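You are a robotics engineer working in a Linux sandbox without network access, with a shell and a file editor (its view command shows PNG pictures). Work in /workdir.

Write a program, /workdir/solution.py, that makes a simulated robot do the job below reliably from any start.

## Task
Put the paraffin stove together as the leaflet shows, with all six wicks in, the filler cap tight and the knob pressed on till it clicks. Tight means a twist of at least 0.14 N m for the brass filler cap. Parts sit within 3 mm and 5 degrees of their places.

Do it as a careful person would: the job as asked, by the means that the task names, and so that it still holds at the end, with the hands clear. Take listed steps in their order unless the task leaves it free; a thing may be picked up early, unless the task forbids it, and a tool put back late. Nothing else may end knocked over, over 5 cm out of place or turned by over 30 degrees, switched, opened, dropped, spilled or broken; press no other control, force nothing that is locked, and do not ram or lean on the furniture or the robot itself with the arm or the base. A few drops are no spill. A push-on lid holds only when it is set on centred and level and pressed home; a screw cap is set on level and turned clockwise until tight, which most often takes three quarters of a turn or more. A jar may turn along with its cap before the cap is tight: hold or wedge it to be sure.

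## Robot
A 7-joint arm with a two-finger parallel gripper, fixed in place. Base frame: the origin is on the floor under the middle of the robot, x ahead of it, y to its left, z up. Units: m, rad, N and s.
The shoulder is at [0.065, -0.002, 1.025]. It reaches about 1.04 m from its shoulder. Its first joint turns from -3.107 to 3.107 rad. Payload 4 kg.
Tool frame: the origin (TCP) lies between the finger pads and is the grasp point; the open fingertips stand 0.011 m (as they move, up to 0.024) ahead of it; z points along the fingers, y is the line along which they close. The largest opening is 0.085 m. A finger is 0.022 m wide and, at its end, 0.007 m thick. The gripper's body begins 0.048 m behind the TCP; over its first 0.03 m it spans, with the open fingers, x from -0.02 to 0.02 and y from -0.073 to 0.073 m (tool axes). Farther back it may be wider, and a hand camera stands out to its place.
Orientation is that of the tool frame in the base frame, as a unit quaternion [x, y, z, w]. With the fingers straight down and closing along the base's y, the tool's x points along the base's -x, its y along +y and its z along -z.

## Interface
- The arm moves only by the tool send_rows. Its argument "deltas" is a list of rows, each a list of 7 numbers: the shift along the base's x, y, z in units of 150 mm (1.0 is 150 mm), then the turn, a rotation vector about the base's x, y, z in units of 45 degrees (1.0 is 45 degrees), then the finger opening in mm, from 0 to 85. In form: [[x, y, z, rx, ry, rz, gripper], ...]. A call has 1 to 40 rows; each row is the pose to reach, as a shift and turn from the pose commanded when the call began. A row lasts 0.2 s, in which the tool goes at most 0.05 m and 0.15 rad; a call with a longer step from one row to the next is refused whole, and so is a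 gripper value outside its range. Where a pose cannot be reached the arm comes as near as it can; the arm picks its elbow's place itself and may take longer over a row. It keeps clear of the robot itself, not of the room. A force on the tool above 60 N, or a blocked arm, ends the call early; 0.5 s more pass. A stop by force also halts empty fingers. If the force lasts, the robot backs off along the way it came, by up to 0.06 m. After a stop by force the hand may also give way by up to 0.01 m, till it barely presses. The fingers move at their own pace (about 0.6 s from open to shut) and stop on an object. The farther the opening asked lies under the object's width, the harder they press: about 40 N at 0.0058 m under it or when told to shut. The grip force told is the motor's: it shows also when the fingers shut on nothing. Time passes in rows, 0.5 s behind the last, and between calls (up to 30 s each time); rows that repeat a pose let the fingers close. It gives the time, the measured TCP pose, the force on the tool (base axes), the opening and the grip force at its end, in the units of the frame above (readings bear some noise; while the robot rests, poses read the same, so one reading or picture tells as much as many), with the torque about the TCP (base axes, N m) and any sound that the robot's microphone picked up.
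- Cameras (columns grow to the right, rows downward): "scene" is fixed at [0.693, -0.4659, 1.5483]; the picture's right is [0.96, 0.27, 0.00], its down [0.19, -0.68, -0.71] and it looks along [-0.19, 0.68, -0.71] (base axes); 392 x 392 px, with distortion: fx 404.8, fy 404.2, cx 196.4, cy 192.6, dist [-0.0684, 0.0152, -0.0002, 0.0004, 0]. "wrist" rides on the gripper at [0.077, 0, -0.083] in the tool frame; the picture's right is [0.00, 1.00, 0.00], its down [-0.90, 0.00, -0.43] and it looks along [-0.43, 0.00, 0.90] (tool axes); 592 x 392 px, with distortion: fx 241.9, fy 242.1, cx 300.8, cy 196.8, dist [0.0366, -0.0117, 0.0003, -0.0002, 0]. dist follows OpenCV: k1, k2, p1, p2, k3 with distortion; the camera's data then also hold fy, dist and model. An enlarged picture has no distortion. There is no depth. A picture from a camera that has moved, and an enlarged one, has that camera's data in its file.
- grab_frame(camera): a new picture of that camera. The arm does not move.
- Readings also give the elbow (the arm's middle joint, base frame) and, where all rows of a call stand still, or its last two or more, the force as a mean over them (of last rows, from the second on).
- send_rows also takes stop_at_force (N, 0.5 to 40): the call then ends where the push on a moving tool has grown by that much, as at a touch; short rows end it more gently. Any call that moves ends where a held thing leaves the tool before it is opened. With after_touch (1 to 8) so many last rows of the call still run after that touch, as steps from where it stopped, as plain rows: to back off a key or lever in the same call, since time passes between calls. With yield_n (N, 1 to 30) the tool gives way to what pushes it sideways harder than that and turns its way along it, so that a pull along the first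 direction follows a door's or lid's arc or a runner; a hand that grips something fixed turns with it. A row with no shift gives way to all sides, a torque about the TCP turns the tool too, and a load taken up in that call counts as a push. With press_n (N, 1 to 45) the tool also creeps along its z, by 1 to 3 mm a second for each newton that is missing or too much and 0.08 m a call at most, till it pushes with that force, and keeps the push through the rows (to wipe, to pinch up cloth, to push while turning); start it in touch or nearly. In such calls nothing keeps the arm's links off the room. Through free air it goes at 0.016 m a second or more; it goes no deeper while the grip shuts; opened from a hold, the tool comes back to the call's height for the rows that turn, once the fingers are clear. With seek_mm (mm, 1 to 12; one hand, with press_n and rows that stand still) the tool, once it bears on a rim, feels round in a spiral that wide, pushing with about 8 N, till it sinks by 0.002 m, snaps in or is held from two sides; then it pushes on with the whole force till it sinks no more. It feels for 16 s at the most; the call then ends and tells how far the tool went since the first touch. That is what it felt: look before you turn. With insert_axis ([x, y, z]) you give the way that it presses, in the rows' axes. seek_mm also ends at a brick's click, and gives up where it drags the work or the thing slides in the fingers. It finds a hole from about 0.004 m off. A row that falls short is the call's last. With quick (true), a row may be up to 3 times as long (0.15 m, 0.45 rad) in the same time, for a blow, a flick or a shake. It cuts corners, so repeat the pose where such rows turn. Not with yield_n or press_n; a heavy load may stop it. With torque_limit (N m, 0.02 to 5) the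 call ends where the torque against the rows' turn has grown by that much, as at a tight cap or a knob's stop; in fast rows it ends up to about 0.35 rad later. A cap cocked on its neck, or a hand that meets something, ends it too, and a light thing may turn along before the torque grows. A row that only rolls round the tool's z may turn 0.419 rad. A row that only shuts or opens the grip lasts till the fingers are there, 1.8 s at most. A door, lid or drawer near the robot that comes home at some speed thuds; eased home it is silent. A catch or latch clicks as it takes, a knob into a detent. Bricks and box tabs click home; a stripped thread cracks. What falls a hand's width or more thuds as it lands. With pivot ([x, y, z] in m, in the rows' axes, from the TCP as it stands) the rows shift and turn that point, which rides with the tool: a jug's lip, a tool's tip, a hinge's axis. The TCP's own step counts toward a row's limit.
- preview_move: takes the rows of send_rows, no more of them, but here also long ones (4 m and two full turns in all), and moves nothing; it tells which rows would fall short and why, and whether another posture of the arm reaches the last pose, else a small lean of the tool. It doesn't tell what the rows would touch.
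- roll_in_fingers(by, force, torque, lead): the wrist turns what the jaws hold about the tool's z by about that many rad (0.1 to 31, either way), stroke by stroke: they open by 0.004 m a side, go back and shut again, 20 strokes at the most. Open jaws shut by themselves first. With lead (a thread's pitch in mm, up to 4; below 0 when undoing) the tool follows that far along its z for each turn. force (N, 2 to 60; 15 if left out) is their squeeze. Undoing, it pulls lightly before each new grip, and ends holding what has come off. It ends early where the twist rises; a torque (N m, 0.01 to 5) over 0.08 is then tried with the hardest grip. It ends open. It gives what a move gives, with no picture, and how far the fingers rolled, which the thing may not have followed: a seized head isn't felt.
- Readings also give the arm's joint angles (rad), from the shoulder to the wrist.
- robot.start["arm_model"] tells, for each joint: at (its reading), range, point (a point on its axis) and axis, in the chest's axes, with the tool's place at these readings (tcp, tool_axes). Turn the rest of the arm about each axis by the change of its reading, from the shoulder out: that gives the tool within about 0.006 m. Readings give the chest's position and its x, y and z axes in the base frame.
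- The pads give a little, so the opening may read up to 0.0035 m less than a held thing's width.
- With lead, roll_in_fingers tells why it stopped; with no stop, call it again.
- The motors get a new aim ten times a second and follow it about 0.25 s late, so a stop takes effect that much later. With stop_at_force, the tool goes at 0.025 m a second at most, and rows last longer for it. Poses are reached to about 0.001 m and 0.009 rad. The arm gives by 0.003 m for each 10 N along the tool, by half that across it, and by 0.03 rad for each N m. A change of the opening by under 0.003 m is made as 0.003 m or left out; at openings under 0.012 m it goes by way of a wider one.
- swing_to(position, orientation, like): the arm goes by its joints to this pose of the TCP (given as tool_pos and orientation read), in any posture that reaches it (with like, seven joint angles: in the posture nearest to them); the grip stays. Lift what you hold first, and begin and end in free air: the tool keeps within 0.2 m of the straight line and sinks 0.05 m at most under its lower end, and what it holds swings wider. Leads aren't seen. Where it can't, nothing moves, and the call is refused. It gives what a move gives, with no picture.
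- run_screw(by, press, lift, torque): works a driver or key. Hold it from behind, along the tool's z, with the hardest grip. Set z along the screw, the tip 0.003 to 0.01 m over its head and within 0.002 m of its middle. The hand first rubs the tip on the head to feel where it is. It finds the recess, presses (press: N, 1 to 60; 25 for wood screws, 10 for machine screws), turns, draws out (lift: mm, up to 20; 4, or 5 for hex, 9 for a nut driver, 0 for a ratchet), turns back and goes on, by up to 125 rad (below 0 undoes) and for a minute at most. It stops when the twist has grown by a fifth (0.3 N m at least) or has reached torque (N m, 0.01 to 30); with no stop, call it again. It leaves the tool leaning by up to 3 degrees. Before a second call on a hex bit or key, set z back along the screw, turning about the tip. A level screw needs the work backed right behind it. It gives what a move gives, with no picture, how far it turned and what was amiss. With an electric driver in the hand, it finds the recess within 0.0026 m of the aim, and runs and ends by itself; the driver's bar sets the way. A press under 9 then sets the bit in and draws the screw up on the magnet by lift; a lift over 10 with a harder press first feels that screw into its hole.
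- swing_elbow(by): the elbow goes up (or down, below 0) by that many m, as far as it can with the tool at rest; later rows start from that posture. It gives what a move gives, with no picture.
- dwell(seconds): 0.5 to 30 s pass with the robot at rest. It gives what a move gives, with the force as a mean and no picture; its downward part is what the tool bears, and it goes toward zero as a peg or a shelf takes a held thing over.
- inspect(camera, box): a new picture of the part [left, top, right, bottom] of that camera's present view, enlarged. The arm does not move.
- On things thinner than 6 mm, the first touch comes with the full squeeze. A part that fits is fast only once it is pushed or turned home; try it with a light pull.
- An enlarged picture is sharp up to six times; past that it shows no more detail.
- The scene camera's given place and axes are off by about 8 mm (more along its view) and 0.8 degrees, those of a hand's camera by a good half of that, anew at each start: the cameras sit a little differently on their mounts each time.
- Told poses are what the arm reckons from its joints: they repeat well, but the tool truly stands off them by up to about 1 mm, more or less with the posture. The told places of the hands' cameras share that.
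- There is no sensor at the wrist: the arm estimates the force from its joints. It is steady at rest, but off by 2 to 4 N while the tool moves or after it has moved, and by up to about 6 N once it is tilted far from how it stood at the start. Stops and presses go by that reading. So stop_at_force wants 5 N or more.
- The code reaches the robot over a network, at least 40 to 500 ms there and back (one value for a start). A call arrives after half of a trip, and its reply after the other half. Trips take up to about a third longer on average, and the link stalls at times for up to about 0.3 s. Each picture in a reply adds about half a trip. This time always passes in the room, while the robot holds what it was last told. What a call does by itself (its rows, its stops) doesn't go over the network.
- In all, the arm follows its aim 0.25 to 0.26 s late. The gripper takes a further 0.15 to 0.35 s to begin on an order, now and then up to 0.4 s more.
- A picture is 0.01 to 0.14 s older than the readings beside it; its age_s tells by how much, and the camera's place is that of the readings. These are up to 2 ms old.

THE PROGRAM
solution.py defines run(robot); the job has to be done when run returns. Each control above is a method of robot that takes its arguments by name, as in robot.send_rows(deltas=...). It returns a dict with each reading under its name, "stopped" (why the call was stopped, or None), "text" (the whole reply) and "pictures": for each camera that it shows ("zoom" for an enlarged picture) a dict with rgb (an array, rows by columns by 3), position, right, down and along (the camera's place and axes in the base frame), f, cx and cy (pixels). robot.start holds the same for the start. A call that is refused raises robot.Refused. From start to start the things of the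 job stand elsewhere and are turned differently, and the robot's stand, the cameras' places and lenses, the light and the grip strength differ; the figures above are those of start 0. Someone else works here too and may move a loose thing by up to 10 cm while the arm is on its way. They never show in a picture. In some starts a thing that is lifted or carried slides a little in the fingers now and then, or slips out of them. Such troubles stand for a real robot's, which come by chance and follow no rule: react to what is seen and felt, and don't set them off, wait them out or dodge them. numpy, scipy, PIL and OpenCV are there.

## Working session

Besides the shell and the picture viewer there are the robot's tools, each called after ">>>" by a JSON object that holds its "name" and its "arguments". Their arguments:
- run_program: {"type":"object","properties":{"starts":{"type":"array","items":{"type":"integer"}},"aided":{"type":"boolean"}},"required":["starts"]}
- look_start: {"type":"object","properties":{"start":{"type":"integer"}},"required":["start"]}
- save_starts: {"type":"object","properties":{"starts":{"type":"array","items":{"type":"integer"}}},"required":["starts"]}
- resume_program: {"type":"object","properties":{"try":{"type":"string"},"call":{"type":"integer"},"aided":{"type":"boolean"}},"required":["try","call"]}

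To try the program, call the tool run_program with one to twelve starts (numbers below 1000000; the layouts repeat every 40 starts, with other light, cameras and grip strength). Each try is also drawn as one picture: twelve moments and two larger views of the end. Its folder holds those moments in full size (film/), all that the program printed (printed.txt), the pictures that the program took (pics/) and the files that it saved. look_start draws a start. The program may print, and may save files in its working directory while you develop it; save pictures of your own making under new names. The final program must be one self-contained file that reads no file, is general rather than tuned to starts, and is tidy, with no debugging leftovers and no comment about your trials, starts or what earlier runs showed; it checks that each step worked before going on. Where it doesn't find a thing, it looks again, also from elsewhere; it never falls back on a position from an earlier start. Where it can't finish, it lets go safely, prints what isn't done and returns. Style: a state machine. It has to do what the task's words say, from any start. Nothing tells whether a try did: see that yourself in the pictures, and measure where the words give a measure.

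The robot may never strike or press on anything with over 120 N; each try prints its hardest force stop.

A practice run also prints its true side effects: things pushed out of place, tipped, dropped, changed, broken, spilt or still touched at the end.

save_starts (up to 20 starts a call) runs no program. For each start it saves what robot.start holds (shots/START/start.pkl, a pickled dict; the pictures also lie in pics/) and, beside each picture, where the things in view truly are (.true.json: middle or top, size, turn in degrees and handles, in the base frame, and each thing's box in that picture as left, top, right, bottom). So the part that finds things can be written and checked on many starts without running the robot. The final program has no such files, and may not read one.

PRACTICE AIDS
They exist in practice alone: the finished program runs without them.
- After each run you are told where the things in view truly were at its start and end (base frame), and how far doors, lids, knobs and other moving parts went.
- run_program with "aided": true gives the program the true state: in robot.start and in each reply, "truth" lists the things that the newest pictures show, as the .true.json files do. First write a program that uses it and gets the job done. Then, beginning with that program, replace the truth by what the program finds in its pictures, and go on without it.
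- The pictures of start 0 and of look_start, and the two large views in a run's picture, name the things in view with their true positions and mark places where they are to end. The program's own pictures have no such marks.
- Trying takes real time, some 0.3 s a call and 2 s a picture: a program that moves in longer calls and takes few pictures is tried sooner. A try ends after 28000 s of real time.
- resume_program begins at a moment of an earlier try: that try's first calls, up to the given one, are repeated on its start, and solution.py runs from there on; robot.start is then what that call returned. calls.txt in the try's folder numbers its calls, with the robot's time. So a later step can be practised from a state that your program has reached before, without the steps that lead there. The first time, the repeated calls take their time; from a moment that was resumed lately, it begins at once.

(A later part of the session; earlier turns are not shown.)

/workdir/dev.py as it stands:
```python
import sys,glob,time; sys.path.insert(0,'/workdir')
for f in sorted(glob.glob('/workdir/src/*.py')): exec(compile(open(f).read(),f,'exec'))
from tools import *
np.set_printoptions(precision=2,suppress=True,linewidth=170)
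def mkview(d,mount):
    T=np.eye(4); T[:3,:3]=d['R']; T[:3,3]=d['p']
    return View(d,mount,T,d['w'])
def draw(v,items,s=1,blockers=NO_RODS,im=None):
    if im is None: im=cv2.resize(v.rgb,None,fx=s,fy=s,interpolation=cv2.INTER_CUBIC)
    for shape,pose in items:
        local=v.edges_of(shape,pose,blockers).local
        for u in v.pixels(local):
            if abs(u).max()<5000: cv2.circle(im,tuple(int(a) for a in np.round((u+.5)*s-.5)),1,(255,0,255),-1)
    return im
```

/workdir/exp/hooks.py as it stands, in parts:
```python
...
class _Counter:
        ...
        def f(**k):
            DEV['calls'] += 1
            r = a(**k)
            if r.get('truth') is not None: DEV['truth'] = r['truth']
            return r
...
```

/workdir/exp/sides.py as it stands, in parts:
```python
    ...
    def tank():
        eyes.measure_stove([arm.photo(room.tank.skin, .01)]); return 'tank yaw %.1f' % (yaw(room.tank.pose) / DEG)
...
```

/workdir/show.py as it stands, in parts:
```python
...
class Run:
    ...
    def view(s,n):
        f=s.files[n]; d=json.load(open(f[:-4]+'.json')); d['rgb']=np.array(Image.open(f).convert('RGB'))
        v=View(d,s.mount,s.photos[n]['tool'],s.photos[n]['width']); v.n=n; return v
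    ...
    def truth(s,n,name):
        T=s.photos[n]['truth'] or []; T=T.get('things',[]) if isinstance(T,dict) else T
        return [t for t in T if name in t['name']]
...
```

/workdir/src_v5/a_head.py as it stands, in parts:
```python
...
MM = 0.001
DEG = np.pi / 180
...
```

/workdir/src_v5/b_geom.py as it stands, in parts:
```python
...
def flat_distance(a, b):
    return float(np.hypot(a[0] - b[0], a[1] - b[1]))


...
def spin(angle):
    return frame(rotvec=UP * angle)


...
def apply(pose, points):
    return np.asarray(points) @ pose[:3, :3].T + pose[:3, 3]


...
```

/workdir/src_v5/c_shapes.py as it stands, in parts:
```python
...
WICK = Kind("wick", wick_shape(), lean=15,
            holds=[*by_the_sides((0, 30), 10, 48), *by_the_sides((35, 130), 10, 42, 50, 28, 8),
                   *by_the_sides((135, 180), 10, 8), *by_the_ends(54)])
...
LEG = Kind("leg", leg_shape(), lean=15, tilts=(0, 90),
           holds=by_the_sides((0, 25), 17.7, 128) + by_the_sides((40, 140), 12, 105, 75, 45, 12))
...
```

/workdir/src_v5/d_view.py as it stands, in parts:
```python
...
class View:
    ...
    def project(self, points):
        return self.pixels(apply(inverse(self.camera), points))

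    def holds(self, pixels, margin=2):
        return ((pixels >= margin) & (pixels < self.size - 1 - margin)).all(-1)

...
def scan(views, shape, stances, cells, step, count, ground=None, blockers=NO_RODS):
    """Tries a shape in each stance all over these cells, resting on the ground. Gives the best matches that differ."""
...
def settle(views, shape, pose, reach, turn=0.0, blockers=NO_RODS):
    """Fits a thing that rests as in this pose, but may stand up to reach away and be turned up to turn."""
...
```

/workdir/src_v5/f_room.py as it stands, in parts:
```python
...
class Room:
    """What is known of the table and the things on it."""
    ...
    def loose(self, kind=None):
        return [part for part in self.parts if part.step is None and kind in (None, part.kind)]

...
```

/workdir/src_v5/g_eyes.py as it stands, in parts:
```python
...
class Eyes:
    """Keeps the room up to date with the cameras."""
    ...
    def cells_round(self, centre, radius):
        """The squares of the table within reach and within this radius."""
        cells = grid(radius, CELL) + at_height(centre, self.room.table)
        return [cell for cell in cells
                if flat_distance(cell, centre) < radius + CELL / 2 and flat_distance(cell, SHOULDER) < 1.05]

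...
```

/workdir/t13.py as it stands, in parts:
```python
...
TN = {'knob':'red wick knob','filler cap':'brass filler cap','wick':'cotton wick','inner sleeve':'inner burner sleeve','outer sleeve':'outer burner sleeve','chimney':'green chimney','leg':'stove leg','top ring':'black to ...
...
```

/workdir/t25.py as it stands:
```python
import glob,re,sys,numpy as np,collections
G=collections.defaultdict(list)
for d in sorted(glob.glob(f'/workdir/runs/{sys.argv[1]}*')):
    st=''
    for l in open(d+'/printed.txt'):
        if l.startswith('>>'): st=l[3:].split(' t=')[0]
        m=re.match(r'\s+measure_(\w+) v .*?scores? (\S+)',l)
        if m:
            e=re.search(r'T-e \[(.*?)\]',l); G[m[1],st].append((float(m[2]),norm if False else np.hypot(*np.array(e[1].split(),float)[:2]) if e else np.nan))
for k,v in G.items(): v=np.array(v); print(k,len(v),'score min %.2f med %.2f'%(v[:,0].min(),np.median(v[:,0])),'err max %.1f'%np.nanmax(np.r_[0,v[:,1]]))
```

```bash
cd /workdir && cat t36.py; cat t28.py; cat tools.py | head -60; ls runs | tail -50 | tr '\n' ' '
```

```text
"""replays locate on logged views: runs [kind regex] ; only cases in which the part is truly in view"""
from t30 import *
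import dev
for name,R,e,room,part,T in locates(sys.argv[2:]):
    place=e['args'][0]; T=[t for t in T if flat_distance(t['centre'],place)<.14 and t['centre'][2]>.7]
    if not T or not re.search(sys.argv[1],name+' '+part.kind.name): continue
    views=[R.view(n) for n in e['views']]; eyes=Eyes(None,room); t0=time.time(); got=[]
    r0=eyes.refine
    def rf(*a): r=r0(*a); got.extend(r); return r
    eyes.refine=rf
    P=eyes.locate(part,views,place,[]); out=[]
    for p in P[:3]:
        m=[g for g in got if g.pose is p][0]; c=apply(p,part.shape.middle); t=min(T,key=lambda t:norm(t['centre']-c))
        out.append('%.2f/%.0f e%.0f t%.0f'%(m.score,m.size,norm(t['centre']-c)*1e3,tilt_of(p)/DEG))
    old=Match(*e['result'])
    print(name,part.kind.name[:7],'T',[(round((t['centre'][2]-.74)*1e3),t['tilt']) for t in T],'old %.2f'%old.score,'|',' | '.join(out),'%.0fs'%(time.time()-t0),flush=True)
"""shows each located part of a run: middle view with overlay"""
from show import *
ims=[]
for a in sys.argv[1:]:
    run,ns=a.split(':'); R=Run(run)
    for n in ns.split(','):
        e=R.entry(int(n)); sh,p,b=R.result(int(n)); vs=e['views']; v=R.view(vs[1] if len(vs)>1 else vs[0])
        im=draw(v,[(sh,p)],blockers=b); cv2.putText(im,run[-2:]+':'+n,(5,25),0,.8,(255,255,0),2); ims.append(im)
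mosaic(ims,3,'/workdir/tmp/show.png',.75)
import pickle, json, numpy as np, cv2
from PIL import Image
def load(s): return pickle.load(open(f'/workdir/shots/{s}/start.pkl','rb'))
def mosaic(ims, cols, path, scale=1):
    h=max(i.shape[0] for i in ims); w=max(i.shape[1] for i in ims)
    rows=(len(ims)+cols-1)//cols
    M=np.zeros((rows*h,cols*w,3),np.uint8)
    for k,i in enumerate(ims):
        if i.ndim==2: i=np.dstack([i]*3)
        M[(k//cols)*h:(k//cols)*h+i.shape[0],(k%cols)*w:(k%cols)*w+i.shape[1]]=i
    if scale!=1: M=cv2.resize(M,None,fx=scale,fy=scale,interpolation=cv2.INTER_CUBIC if scale>1 else cv2.INTER_AREA)
    Image.fromarray(M).save(path)
import glob
def pics(run, kind='zoom'):
    out=[]
    for f in sorted(glob.glob(f'/workdir/runs/{run}/pics/*_{kind}.png')):
        d=json.load(open(f[:-4]+'.json')); d['rgb']=np.array(Image.open(f).convert('RGB')); d['file']=f
        out.append(d)
    return out
013_start4 013_start5 013_start6 013_start7 013_start8 013_start9 014_start9 015_start9 016_start2 016_start3 016_start9 017_start0 017_start2 017_start3 017_start9 018_start0 018_start3 018_start4 018_start5 018_start9 019_start11 019_start13 019_start6 019_start7 020_start0 020_start1 020_start2 020_start3 021_start0 021_start1 021_start3 021_start4 021_start5 021_start6 021_start7 021_start8 022_start0 022_start1 023_start0 023_start1 024_start10 024_start12 024_start14 024_start15 025_start10 025_start11 025_start12 025_start13 025_start14 025_start9 
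```

```bash
cd /workdir && cat show.py t30.py | head -90; cat src/c_shapes.py
```

```text
"""show.py run [view numbers, suffix - for no overlay]: overlays the logged room"""
from dev import *
class Run:
    def __init__(s,run):
        s.dir=f'/workdir/runs/{run}' if '_' in run else glob.glob(f'/workdir/runs/{run}*')[0]
        s.files=sorted(glob.glob(s.dir+'/pics/*_zoom.png'),key=lambda f:int(f.split('/')[-1].split('_')[0])); s.d=pickle.load(open(s.dir+'/log.pkl','rb')); s.log=s.d['log']; s.photos=s.d['photos']
        s.mount=Mount(); s.mount.offset=[e for e in s.log if 'snap' in e][-1]['snap']['mount']
    def view(s,n):
        f=s.files[n]; d=json.load(open(f[:-4]+'.json')); d['rgb']=np.array(Image.open(f).convert('RGB'))
        v=View(d,s.mount,s.photos[n]['tool'],s.photos[n]['width']); v.n=n; return v
    def entry(s,n): return [e for e in s.log if n in e.get('views',())][-1]
    def room(s,snap):
        r=Room(); r.table=snap['table']; r.clutter=s.d['clutter']; r.free=s.d['free']; r.map_points=s.d['map_points']; T=[r.tank,r.rack,*r.parts]
        for t,(p,b,st) in zip(T,snap['things']): t.pose=None if p is None else p.copy(); t.base=None if b is None else T[b]; t.step=None if st is None else STEPS[st]
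        return r,(None if snap['part'] is None else T[snap['part']])
    def truth(s,n,name):
        T=s.photos[n]['truth'] or []; T=T.get('things',[]) if isinstance(T,dict) else T
        return [t for t in T if name in t['name']]
    def result(s,n):
        e=s.entry(n); room,part=s.room(e['after']); w=e['what']
        if w=='measure_stove': return room.stove(),room.tank.pose,room.rods(without=[room.tank,*room.seated()])
        if w=='measure_held': return part.shape,e['snap']['tool']@(e['result'][0] if isinstance(e['result'],tuple) else e['result']),NO_RODS
        if w=='measure_loose': return part.shape,part.pose,room.rods(without=[part])
        return part.shape,e['result'][2],room.rods(without=[part])
if __name__=='__main__':
    R=Run(sys.argv[1]); ims=[]
    for a in sys.argv[2:]:
        n=int(a.rstrip('-')); v=R.view(n)
        if a.endswith('-'): ims.append(v.rgb.copy())
        else: sh,p,b=R.result(n); ims.append(draw(v,[(sh,p)],blockers=b))
        cv2.putText(ims[-1],a,(5,20),0,.6,(255,255,0),2)
    mosaic(ims,2 if len(ims)<=4 else 3,'/workdir/tmp/show.png',1 if len(ims)<=4 else .8)
"""lists the locate cases of runs with the truth"""
from t13 import *
def locates(runs):
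    for run in runs:
        R=Run(run)
        for e in R.log:
            if e['what']!='locate': continue
            room,part=R.room(e['snap']); T={}
            for n in e['views']:
                for t in R.truth(n,TN[part.kind.name]):
                    c=np.array(t['centre'])
                    if not any(norm(c-p.middle)<.008 for p in room.parts if p.pose is not None and p.kind is part.kind): T[tuple(np.round(c,2))]=t
            yield run[-2:]+':%d'%e['views'][0],R,e,room,part,list(T.values())
def verdict(part,found,T,place):
    c=None if found.pose is None else apply(found.pose,part.shape.middle)
    if not T: return 'ABSENT'
    t=min(T,key=lambda t:norm(t['centre']-(c if c is not None and found.score>.3 else place)))
    return 'true d%.0f z%.0f t%d err %s'%(flat_distance(t['centre'],place)*1e3,(t['centre'][2]-.74)*1e3,t['tilt'],'%.0f'%(norm(t['centre']-c)*1e3) if c is not None else '-')
if __name__=='__main__':
    for name,R,e,room,part,T in locates(sys.argv[1:]):
        f=Match(*e['result']); v=verdict(part,f,T,e['args'][0]); ok='err' in v and v.split()[-1]!='-' and float(v.split()[-1])<4
        if not (ok and f.score>.5) and not (part.kind is PAN) and not (v=='ABSENT' and f.score<.25): print(name,part.kind.name[:7],'%.2f/%.0f'%(f.score,f.size),'t%.0f'%(tilt_of(f.pose)/DEG) if f.pose is not None else '',v,end=' || ')


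# ---------------------------------------------------------------- what the things look like

COLOURS = {
    "red": lambda r, g, b: (r > 2.2 * g + 8) & (r > 2.2 * b + 8),
    "brass": lambda r, g, b: (r > 1.15 * g) & (r < 2.2 * g) & (r > 2.4 * b + 8),
    "green": lambda r, g, b: (g > 1.45 * r + 3) & (g > 1.15 * b),
    "wood": lambda r, g, b: (r > 1.02 * g) & (g > 1.15 * b) & (r < 4 * b) & (r > 90),
    "white": lambda r, g, b: (b > 0.72 * r) & (r > 0.97 * b) & (r > 140),
    "pale": lambda r, g, b: (b > 0.5 * r) & (r > 0.97 * b) & (g < 1.15 * r) & (r > 55),
    "black": lambda r, g, b: (r < 55) & (g < 45) & (b < 45) & (g < 1.3 * r + 4),
    "dull": lambda r, g, b: (r < 2 * b + 5) & (b < r + 2) & (g < 1.05 * r + 2) & (g > 0.7 * r) & (r > 20) & (r < 170),
    "grey": lambda r, g, b: (r < 1.5 * b + 10) & (b < 1.4 * r + 10) & (g < 1.25 * r + 8) & (g > 0.7 * r - 8),
}
COLOURS.update({"not " + name: lambda r, g, b, test=COLOURS[name]: ~test(r, g, b) for name in ("red", "brass", "wood")})
EDGE_BINS = 8

# An edge's cue is the mix of red, green and blue that is stronger inside the edge than outside it.
ANY, LIGHT, RED, GREEN = np.zeros(3), unit([1, 1, 1]), np.array([1, 0, 0]), np.array([0, 1, 0])
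REDDER, GREENER, WARMER = unit([1, -1, 0]), unit([-1, 1, 0]), unit([1, 0, -1])


def circle(count):
    return compass((np.arange(count) + 0.5) * 2 * np.pi / count)


def marks_round(radius):
    """The directions in which a circle of this radius (mm) is sampled."""
    return circle(int(np.clip(8 * np.sqrt(radius), 12, 60)))


def layer_of(colour):
    return EDGE_BINS + list(COLOURS).index(colour)


class Shape:
    """The edges, colours and solids of a rigid thing. Its z runs up its axis from its foot."""

    def __init__(self, dark=False):
        self.dark = dark                    # whether only its outline shows
        self.edges = np.zeros((0, 12))      # point, tangent, outward direction, cue
        self.sides = np.zeros((0, 5))       # radius, height, cue of points on the outline of a round side
        self.paints = np.zeros((0, 4))      # point, layer of its colour
        self.halos = []                     # radius, layer of a colour that shows all round the thing
        self.rods = np.zeros((0, 9))
        self._surfaces = {}

    def _add_edges(self, points, tangents, outward, cue):
        rows = np.hstack(np.broadcast_arrays(points * MM, tangents, outward, cue))
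        self.edges = np.vstack([self.edges, rows])
        return self

    def rim(self, radius, z, cue=ANY, at=0):
        out = marks_round(radius)
        return self._add_edges(at + out * radius + UP * z, np.cross(UP, out), out, cue)

    def line(self, a, b, outward):
        along = np.subtract(b, a)
        return self._add_edges(np.linspace(a, b, int(norm(along) / 7) + 2), unit(along), unit(outward), ANY)

    def side(self, radius, bottom, top, cue=ANY):
        heights = np.linspace(bottom, top, int(1.5 * np.sqrt(top - bottom)) + 1)
        self.sides = np.vstack([self.sides] + [[radius * MM, z * MM, *cue] for z in heights])
        return self

    def dab(self, colour, *points):
        self.paints = np.vstack([self.paints, np.c_[np.multiply(points, MM), np.full(len(points), layer_of(colour))]])
        return self

    def paint(self, colour, radius, *heights, at=0):
        return self.dab(colour, *[at + out * radius + UP * z for z in heights for out in marks_round(radius)[::2]])

    def halo(self, colour, radius):
        self.halos.append((radius * MM, layer_of(colour)))
        return self

    def rod(self, a, b, inner, outer):
        along = np.subtract(b, a)
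        row = [*np.multiply(a, MM), *unit(along), norm(along) * MM, inner * MM, outer * MM]
        self.rods = np.vstack([self.rods, row])
        return self

    def tube(self, inner, outer, bottom, top, at=0):
        return self.rod(at + UP * bottom, at + UP * top, inner, outer)

    def include(self, other, pose):
        """Adds the rims, colours and solids of another shape at a pose."""
        turn = pose[:3, :3].T
        edges = other.edges
        self.edges = np.vstack([self.edges, np.c_[apply(pose, edges[:, 0:3]), edges[:, 3:6] @ turn,
                                                  edges[:, 6:9] @ turn, edges[:, 9:12]]])
        self.paints = np.vstack([self.paints, np.c_[apply(pose, other.paints[:, :3]), other.paints[:, 3]]])
        self.rods = np.vstack([self.rods, place_rods(pose, other.rods)])

    def edges_from(self, eye):
        """All edges as they appear from a point in the shape's own frame."""
        rows = [self.edges]
        radius, z, cue = self.sides[:, 0:1], self.sides[:, 1:2], self.sides[:, 2:]
        aside = np.arccos(np.minimum(radius[:, 0] / max(norm(eye[:2]), 1e-6), 1))
        for sign in (-1, 1):
            out = compass(bearing(eye) + sign * aside)
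            rows.append(np.hstack(np.broadcast_arrays(out * radius + UP * z, UP, out, cue))[aside > 0.5])
        return np.vstack(rows)

    def halos_from(self, eye):
        """The colour marks round the shape as it appears from a point in its own frame."""
        ring = apply(frame(rotvec=swing(UP, eye - self.middle)), circle(24))
        marks = [np.c_[self.middle + ring * radius, np.full(len(ring), layer)] for radius, layer in self.halos]
        return np.reshape(marks, (-1, 4))

    def surface(self, spacing):
        """Points on the sides and ends of the solids, at most this far apart."""
        if spacing not in self._surfaces:
            points = []
            for rod in self.rods:
                length, inner, outer = rod[6:9]
                rings = [(outer, z) for z in np.linspace(0, length, int(length / spacing) + 2)]
                rings += product(np.arange(outer - spacing, inner, -spacing), (0, length))
                own = [circle(int(2 * np.pi * radius / spacing) + 6) * radius + UP * z for radius, z in rings]
                points.append(apply(frame(rod[0:3], swing(UP, rod[3:6])), np.vstack(own)))
            self._surfaces[spacing] = np.vstack(points)
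        return self._surfaces[spacing]

    def underside(self, pose, spacing):
        """The lowest points of the shape at a pose, about this far apart."""
        points = apply(pose, self.surface(spacing))
        points = points[points[:, 2].argsort()]
        return points[np.unique(np.round(points[:, :2] / spacing) @ (1000, 1), return_index=True)[1]]

    def flipped(self, pose):
        """The pose turned end for end."""
        return pose @ turned(np.eye(4), (np.pi, 0, 0), self.middle)

    def apart(self, pose, other):
        """How far any point of the shape has to go from one pose to the other."""
        return norm(apply(pose, self.skin) - apply(other, self.skin)).max()

    @property
    def skin(self):
        return self.surface(30 * MM)

    @cached_property
    def middle(self):
        return (self.skin.min(0) + self.skin.max(0)) / 2

    @cached_property
    def extent(self):
        return norm(self.skin - self.middle).max()


DECK = 85
TUBES = [33 * compass(angle * DEG) for angle in range(0, 360, 60)]
SOCKETS = [82 * compass(angle * DEG) for angle in (90, 210, 330)]
NECK = 84 * compass(-90 * DEG)
SPINDLE = 84 * compass(30 * DEG)
RACK_HOLES = [np.array([x, y, 5.0]) for x in range(-84, 85, 42) for y in (-22, 22)]


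def tank_shape():
    shape = Shape().tube(0, 104, 0, 48).tube(0, 95, 48, 56).tube(0, 78, 56, 60)
    shape.tube(0, 24.5, 56, DECK).tube(0, 16.4, DECK, 92).tube(41.1, 61.5, 56, DECK).tube(47.7, 52.4, DECK, 92)
    shape.tube(0, 3, 56, 99, SPINDLE).tube(0, 7, 56, 87, SPINDLE).tube(0, 11, 56, 100, NECK)
    shape.rim(16.4, 92).rim(41.1, DECK, -LIGHT).rim(52.4, 92).rim(61.5, DECK, REDDER)
    shape.rim(104.1, 48, GREENER).rim(8.7, 100, -RED, NECK).rim(11, 100, RED, NECK)
    shape.paint("green", 72, 62).paint("green", 92, 57).paint("brass", 10, 100, at=NECK)
    for at in TUBES:
        shape.rim(8.56, DECK, RED, at).tube(5.3, 8.56, 56, DECK, at)
    for at in SOCKETS:
        shape.rim(7.96, DECK, -GREEN, at).rim(10.6, DECK, GREEN, at).tube(6.3, 10.6, 56, DECK, at)
    return shape


def rack_shape():
    shape = Shape()
    for sign in (-1, 1):
        shape.line((-98, 40 * sign, 22), (98, 40 * sign, 22), (0, sign, 0))
        shape.line((100.5 * sign, -38, 22), (100.5 * sign, 38, 22), (sign, 0, 0))
        for y in (7.5 * sign, 22 * sign, 29 * sign):
            shape.rod((-100, y, 11), (100, y, 11), 0, 11)
    for x, y in product(range(-63, 64, 42), (-28, 0, 28)):
        shape.dab("wood", (x, y, 22))
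    for x, y in [*product((-80, -30, 30, 80), (-53, 53)), *product((-113, 113), (-20, 20))]:
        shape.dab("not wood", (x, y, 0))
    return shape


def knob_shape():
    shape = Shape().tube(0, 13.9, 0, 16.5).tube(0, 12.4, 16.5, 18)
    shape.rim(13.9, 16.5, RED).rim(13.9, 0, REDDER).rim(4, 0, -RED).side(14.2, 2, 15, REDDER)
    return shape.paint("red", 10, 0, 18).paint("red", 4, 18).paint("red", 14, 8).halo("not red", 19.5)


def cap_shape():
    shape = Shape().tube(0, 15.8, 0, 15.8).tube(0, 14.8, 15.8, 17)
    shape.rim(16, 16, RED).rim(15.8, -0.5, WARMER).rim(12, 0, -RED).side(16, 2, 14, WARMER)
    shape.paint("brass", 12, 17).paint("brass", 5, 17).paint("brass", 16, 8).paint("brass", 14.5, 0)
    return shape.halo("not brass", 21)


def wick_shape():
    shape = Shape().tube(0, 5, 3, 52).tube(0, 4, 0, 54)
    shape.rim(4, 54.2).rim(4.95, 16.6).rim(5, 3.8).side(4.75, 19, 51).side(4.85, 5, 15)
    return shape.paint("pale", 2.5, 54).paint("pale", 5, 28, 38, 48).paint("brass", 5, 5, 9, 13)


def inner_shape():
    shape = Shape().tube(0, 23, 0, 59).tube(0, 22, 59, 60)
    shape.rim(21.9, 60.2).rim(23, 58).rim(22.9, 0).rim(20, 0).side(23, 4, 56)
    return shape.paint("dull", 17, 60).paint("dull", 8, 60).paint("dull", 23, 20, 40)


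def outer_shape():
    shape = Shape().tube(41.5, 44.4, 0, 70)
    shape.rim(41.5, 70).rim(44.4, 70).rim(41.5, 0).rim(44.4, 0).side(44.4, 4, 66)
    return shape.paint("grey", 43, 0, 70)


def chimney_shape():
    shape = Shape().tube(56.1, 59, 0, 95)
    shape.rim(56.1, 95, -GREEN).rim(59, 95).rim(56.1, 0, -GREENER).rim(59, 0, GREENER).side(59, 4, 91, GREENER)
    return shape.paint("green", 57.5, 0, 95).paint("green", 59, 45).paint("green", 56, 45)


def leg_shape():
    shape = Shape().tube(0, 6, 0, 132).tube(0, 9, 132, 135).tube(0, 4, 135, 139).tube(0, 2, 139, 147)
    shape.rim(8.9, 135).rim(8.9, 132).rim(4.1, 135.4).rim(1, 147).rim(6, 1.8).side(5.95, 4, 66).side(5.95, 70, 128)
    for z in range(137, 147):
        shape.side(np.interp(z, (139, 147), (4, 1)), z, z)
    return shape.paint("grey", 6.5, 135).paint("grey", 6, 110)


def ring_shape():
    shape = Shape(dark=True).tube(61.9, 76, 0, 4).tube(88, 104.8, 0, 4).tube(101.4, 104.8, 4, 16.6)
    shape.rim(61.9, 0, LIGHT).rim(61.9, 4, LIGHT).rim(104.8, 16.6, -LIGHT).rim(104.8, 0, -LIGHT)
    for at in SOCKETS:
        shape.rim(4.3, 2, LIGHT, at)
    return shape.paint("black", 70, 0, 4).paint("black", 95, 0, 4)


def pan_shape():
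    shape = Shape().tube(52.7, 60, 0, 8.5).tube(52.7, 71, 8.5, 10.6)
    shape.rim(52.7, 10.6).rim(71, 10.6).paint("grey", 62, 10.6)
    for quarter in range(4):
        along, across = compass(quarter * 90 * DEG), compass((quarter + 1) * 90 * DEG)
        shape.rod(UP * 28.5, UP * 28.5 + along * 71, 0, 2.5).rod(UP * 20, UP * 20 + along * 71, 0, 2.5)
        for out in (across, -across):
            shape.line(along * 8 + out * 2.5 + UP * 31, along * 68 + out * 2.5 + UP * 31, out)
    return shape


# A way to hold a part. The pads close on the point contact (mm), where the part is width (mm) thick. They close along
# the shape's y, and the angle between the fingers and the part's axis lies within leans; or, rolled, along its axis.
# The hand may come slewed (a rotation vector) where the closing jaws turn the part into line. Angles are in degrees.
Hold = namedtuple("Hold", "leans contact width cost slew roll", defaults=(0, (0, 0, 0), 0))


def by_the_sides(leans, width, *heights):
    return [Hold(leans, (0, 0, z), width, 0.5 * rank) for rank, z in enumerate(heights)]


def by_the_ends(length):
    return [Hold((0, 0), (0, 0, length / 2), length, 1, roll=roll) for roll in (90, -90)]


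def by_the_wall(leans, radius, z, width, cant=0):
    return [Hold(leans, (0, side * radius, z), width, 0.3 * cant, (-side * cant, 0, 0)) for side in (1, -1)]


class Kind:
    """A kind of thing and how it is handled.

    symmetry: the turn (degrees) about its axis after which it looks the same; 0 if it is round.
    lean: the angle (degrees) between the fingers and its axis that suits it best.
    grip_turn: its holds are as good after any turn about its axis by a multiple of this angle (degrees).
    tilts: the angles (degrees) between its axis and the vertical at which it rests on a bare table.
    reversible: whether its two ends are alike.
    """

    def __init__(self, name, shape, holds=(), symmetry=0, lean=10, grip_turn=15, tilts=(0, 90, 180), reversible=False):
        self.name, self.shape, self.holds, self.tilts, self.reversible = name, shape, holds, tilts, reversible
        self.symmetry, self.lean, self.grip_turn = symmetry * DEG, lean * DEG, grip_turn * DEG


TANK = Kind("tank", tank_shape(), symmetry=360, tilts=[0])
RACK = Kind("rack", rack_shape(), symmetry=180, tilts=[0])
KNOB = Kind("knob", knob_shape(),
            by_the_sides((0, 120), 27.5, 11) + by_the_sides((125, 180), 27.5, 7) + by_the_ends(18))
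CAP = Kind("filler cap", cap_shape(),
           by_the_sides((0, 120), 31.6, 10.5) + by_the_sides((125, 180), 31.6, 6.5) + by_the_ends(17))
WICK = Kind("wick", wick_shape(), lean=15,
            holds=[*by_the_sides((0, 30), 10, 48), *by_the_sides((35, 130), 10, 42, 50, 28, 8),
                   *by_the_sides((135, 180), 10, 8), *by_the_ends(54)])
INNER = Kind("inner sleeve", inner_shape(), lean=15,
             holds=[*by_the_sides((0, 30), 45, 46), *by_the_sides((35, 130), 45, 40, 52, 14),
                    *by_the_sides((135, 180), 45, 16), *by_the_ends(60)])
OUTER = Kind("outer sleeve", outer_shape(), by_the_wall((0, 20), 43, 61, 4) + by_the_wall((25, 50), 43, 59, 4),
             tilts=(0, 90), reversible=True)
CHIMNEY = Kind("chimney", chimney_shape(), by_the_wall((0, 50), 57.5, 84, 2.5), tilts=(0, 90), reversible=True)
LEG = Kind("leg", leg_shape(), lean=15, tilts=(0, 90),
           holds=by_the_sides((0, 25), 17.7, 128) + by_the_sides((40, 140), 12, 105, 75, 45, 12))
RING = Kind("top ring", ring_shape(), symmetry=120, lean=0, tilts=[0],
            holds=[*by_the_wall((5, 10), 103.1, 14.4, 2.5),
                   *(hold for cant in (0, 8, 16) for hold in by_the_wall((0, 0), 103.1, 12.5, 2.5, cant))])
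PAN = Kind("pan support", pan_shape(), symmetry=90, lean=25, grip_turn=90, tilts=[0],
           holds=[Hold((0, 50), (-out, 0, 20), 6, 0.1 * abs(slew) + 0.03 * (out - 24), (0, 0, slew))
                  for out in (24, 36) for slew in (0, -12, 12, -22, 22)])

# seat: where the part's foot comes to rest (mm, tank's frame). entry: its foot's height where it meets its guide.
# drop: from how far over its seat it slides home by itself. sink: how far it goes down when it is made fast.
Step = namedtuple("Step", "kind seat entry drop sink", defaults=(0, 0))
STEPS = [
    Step(KNOB, SPINDLE + UP * 89.4, 99, sink=1.1),
    Step(CAP, NECK + UP * 92, 100, sink=4),
    *[Step(WICK, TUBES[k] + UP * 55, 85, drop=21) for k in (1, 2, 0, 3, 5, 4)],
    Step(INNER, UP * DECK, 109),
    Step(OUTER, UP * DECK, 109),
    Step(CHIMNEY, UP * DECK, 106),
    *[Step(LEG, at + UP * 55, 85, drop=14) for at in SOCKETS],
    Step(RING, UP * 190, 202),
    Step(PAN, UP * 185.5, 195),
]
```

```bash
cd /workdir && cat > t39.py <<'EOF'
"""replays the survey's find_standing: runs..."""
from t13 import *
def truth_start(R):
    T={}
    for n in range(0,19):
        for t in R.truth(n,''): T.setdefault(t['name'],np.array(t['centre']))
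    return T
for run in sys.argv[1:]:
    R=Run(run); e=[e for e in R.log if e['what']=='choose_part'][0]; room0,_=R.room(e['snap']); T=truth_start(R)
    room=Room(); room.table=room0.table; room.tank.pose=room0.tank.pose; eyes=Eyes(None,room)
    close=[R.view(n) for n in (7,8,10,11,13,14,16,17)]
    cells=[c for c in eyes.cells_round(room.tank.middle,.7) if any(v.holds(v.project(c),-40) for v in close)]
    out=[]; t0=time.time()
    for thing in room.loose():
        kind=thing.kind
        if kind in (WICK,LEG): continue
        stances=[spin(turn) for turn in np.arange(0,kind.symmetry or 1e-6,10*DEG)]
        turn,step=(6*DEG,5*MM) if kind.symmetry else (0,2.5*MM)
        rough=scan(close,kind.shape,stances,cells,step,5)
        found=[settle(close,kind.shape,r.pose,8*MM,turn) for r in rough]
        t=T.get(TN[kind.name])
        out.append(kind.name[:5]+' '+' '.join('%s%.2f'%('*' if t is not None and flat_distance(apply(f.pose,kind.shape.middle),t)<.006 else '',f.score) for f in found))
    print(run[:3],run[9:],' | '.join(out),'%.0fs'%(time.time()-t0),flush=True)
EOF
head -20 t13.py; python t39.py 025_start11 025_start10 & python t39.py 025_start12 025_start9; wait; python show.py 025_start11 13- 14- 16- 17- 10- 11-
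```

```text
from show import *
TN = {'knob':'red wick knob','filler cap':'brass filler cap','wick':'cotton wick','inner sleeve':'inner burner sleeve','outer sleeve':'outer burner sleeve','chimney':'green chimney','leg':'stove leg','top ring':'black top ring','pan support':'pan support','tank':'stove tank'}
class FakeArm:
    def __init__(s,R,e): s.R,s.e=R,e; s.tool=e['snap']['tool']; s.width=e['snap']['width']; s.k=0; s.opening=e['snap']['opening']
    def photo(s,*a): s.k+=1; return s.R.view(s.e['views'][min(s.k,len(s.e['views']))-1])
import dev
FITS=[]; _f=dev.fit
def _fit(*a,**k): r=_f(*a,**k); FITS.append(r); return r
dev.fit=_fit
if __name__=='__main__':
  ims=[]
  for run in sys.argv[2:]:
    R=Run(run); print(run); prev=None
    for e in R.log:
        if e['what']=='approach': prev=None
        if e['what']=='measure_held':
            room,part=R.room(e['snap'])
            if not re.search(sys.argv[1],part.kind.name): continue
            n=e['views'][0]; t=R.truth(n,TN[part.kind.name]); tool=e['snap']['tool']; prior=e['args'][0] if prev is None else prev
            FITS.clear(); t0=time.time(); low=(tool@prior)[2,3]-room.table<(STEPS[e['snap']['done']].entry+10)*MM and flat_distance(origin(tool@prior),room.tank.middle)<.1; res=prev=Eyes(FakeArm(R,e),room).measure_held(part,prior,12 if low else 5); sl=part.shape.apart(res,prior)>.004; FITS[1:]=[best_of(FITS[1:])]; dt=time.time()-t0
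025 12 knob 0.25 0.69 0.15 0.14 0.12 | fille *0.77 0.19 0.23 0.13 0.22 | inner 0.26 *0.64 0.30 0.36 0.27 | outer 0.30 *0.61 0.23 0.28 0.20 | chimn *0.75 0.11 0.07 0.09 0.07 | top r *0.81 *0.59 *0.57 *0.58 *0.58 | pan s *0.76 0.20 *0.47 0.20 0.20 58s
025 11 knob 0.63 0.22 0.27 0.20 0.10 | fille *0.70 0.21 0.29 0.20 0.20 | inner 0.26 *0.55 0.19 0.11 0.13 | outer 0.31 0.24 0.30 *0.56 0.20 | chimn *0.78 0.12 0.16 0.08 0.07 | top r *0.75 *0.59 *0.58 *0.56 *0.57 | pan s *0.77 *0.47 *0.45 0.17 0.20 59s
025 10 knob 0.75 0.24 0.12 0.13 0.12 | fille *0.80 0.18 0.14 0.19 0.19 | inner *0.72 0.26 0.23 0.34 0.19 | outer 0.30 0.24 *0.65 0.37 0.11 | chimn *0.66 0.13 0.20 0.09 0.07 | top r *0.80 *0.63 *0.61 *0.62 *0.60 | pan s *0.79 0.19 0.19 0.19 0.14 57s
025 9 knob 0.23 *0.67 0.12 0.18 0.16 | fille *0.79 0.17 0.18 0.18 0.18 | inner 0.28 *0.65 0.21 0.20 0.10 | outer 0.32 *0.69 0.20 0.25 0.15 | chimn *0.77 0.13 0.11 0.07 0.07 | top r *0.84 *0.64 *0.64 *0.64 *0.63 | pan s 0.19 0.19 0.21 *0.78 0.12 57s
```

View /workdir/tmp/show.png

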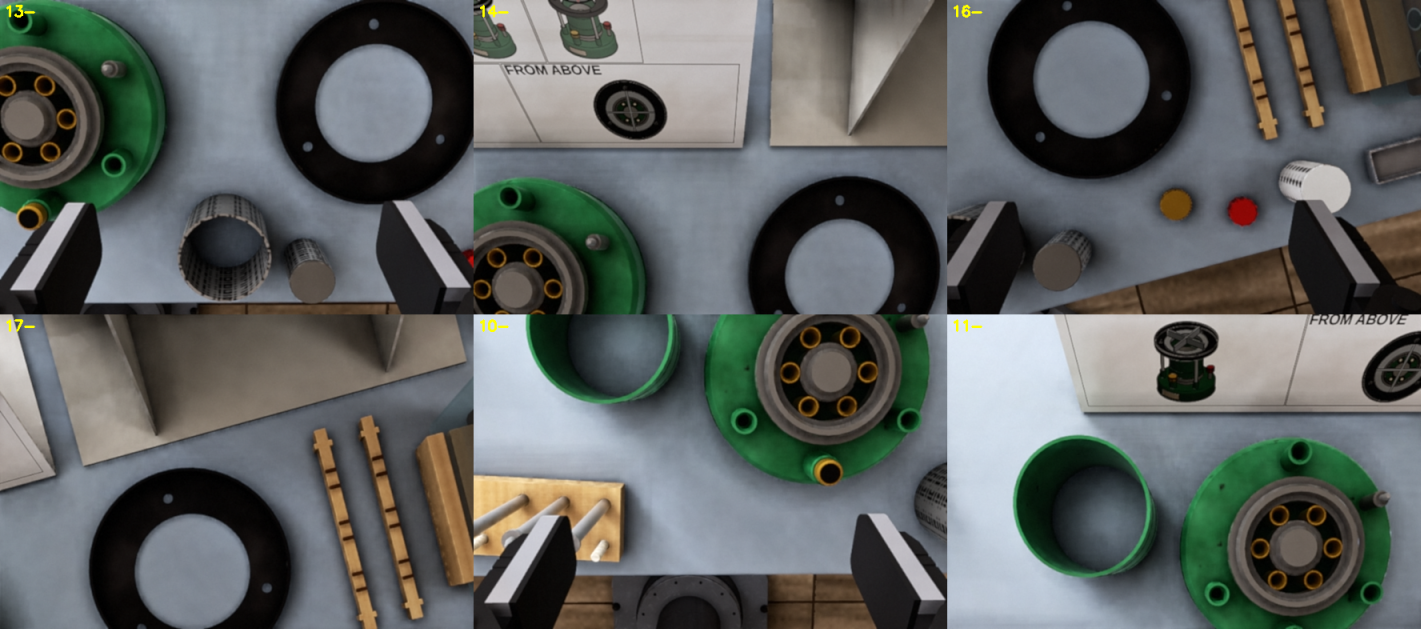

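```bash
cd /workdir && python show.py 025_start14 149- 155 156 156- ; python t25.py 025 2>&1 | tail -40
```

```text
('loose', 'approach knob') 12 score min 0.67 med 0.74 err max 2.7
('stove', 'line_up knob') 12 score min 0.39 med 0.69 err max 2.0
('seated', 'let_go knob') 6 score min 0.72 med 0.72 err max 1.7
('loose', 'approach filler cap') 12 score min 0.69 med 0.74 err max 2.5
('stove', 'line_up filler cap') 15 score min 0.76 med 0.80 err max 2.6
('seated', 'let_go filler cap') 6 score min 0.72 med 0.75 err max 2.6
('stove', 'tighten_cap filler cap') 6 score min 0.71 med 0.76 err max 2.0
('seated', 'tighten_cap filler cap') 6 score min 0.77 med 0.79 err max 1.8
('loose', 'approach wick') 72 score min 0.55 med 0.75 err max 2.5
('stove', 'line_up wick') 72 score min 0.66 med 0.73 err max 2.8
('seated', 'let_go wick') 36 score min 0.48 med 0.61 err max 2.5
('loose', 'approach inner sleeve') 12 score min 0.63 med 0.79 err max 1.8
('stove', 'line_up inner sleeve') 16 score min 0.63 med 0.66 err max 2.7
('seated', 'let_go inner sleeve') 6 score min 0.81 med 0.82 err max 2.2
('loose', 'approach outer sleeve') 14 score min 0.21 med 0.65 err max 643.5
('stove', 'line_up outer sleeve') 13 score min 0.51 med 0.59 err max 2.5
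('seated', 'let_go outer sleeve') 6 score min 0.67 med 0.72 err max 2.3
('loose', 'approach chimney') 12 score min 0.65 med 0.76 err max 2.6
('stove', 'line_up chimney') 15 score min 0.31 med 0.36 err max 3.0
('seated', 'let_go chimney') 6 score min 0.59 med 0.64 err max 2.0
('loose', 'approach leg') 34 score min 0.56 med 0.77 err max 4.2
('stove', 'line_up leg') 34 score min 0.54 med 0.63 err max 2.6
('seated', 'let_go leg') 15 score min 0.73 med 0.77 err max 1.6
('loose', 'approach top ring') 10 score min 0.74 med 0.77 err max 2.3
('stove', 'line_up top ring') 10 score min 0.42 med 0.52 err max 3.0
('seated', 'let_go top ring') 5 score min 0.67 med 0.69 err max 1.6
('loose', 'approach pan support') 10 score min 0.77 med 0.80 err max 2.3
('stove', 'line_up pan support') 10 score min 0.36 med 0.48 err max 2.5
('seated', 'let_go pan support') 5 score min 0.73 med 0.76 err max 2.3
('stove', 'search outer sleeve') 1 score min 0.64 med 0.64 err max 2.4
('stove', 'search leg') 1 score min 0.62 med 0.62 err max 0.5
```

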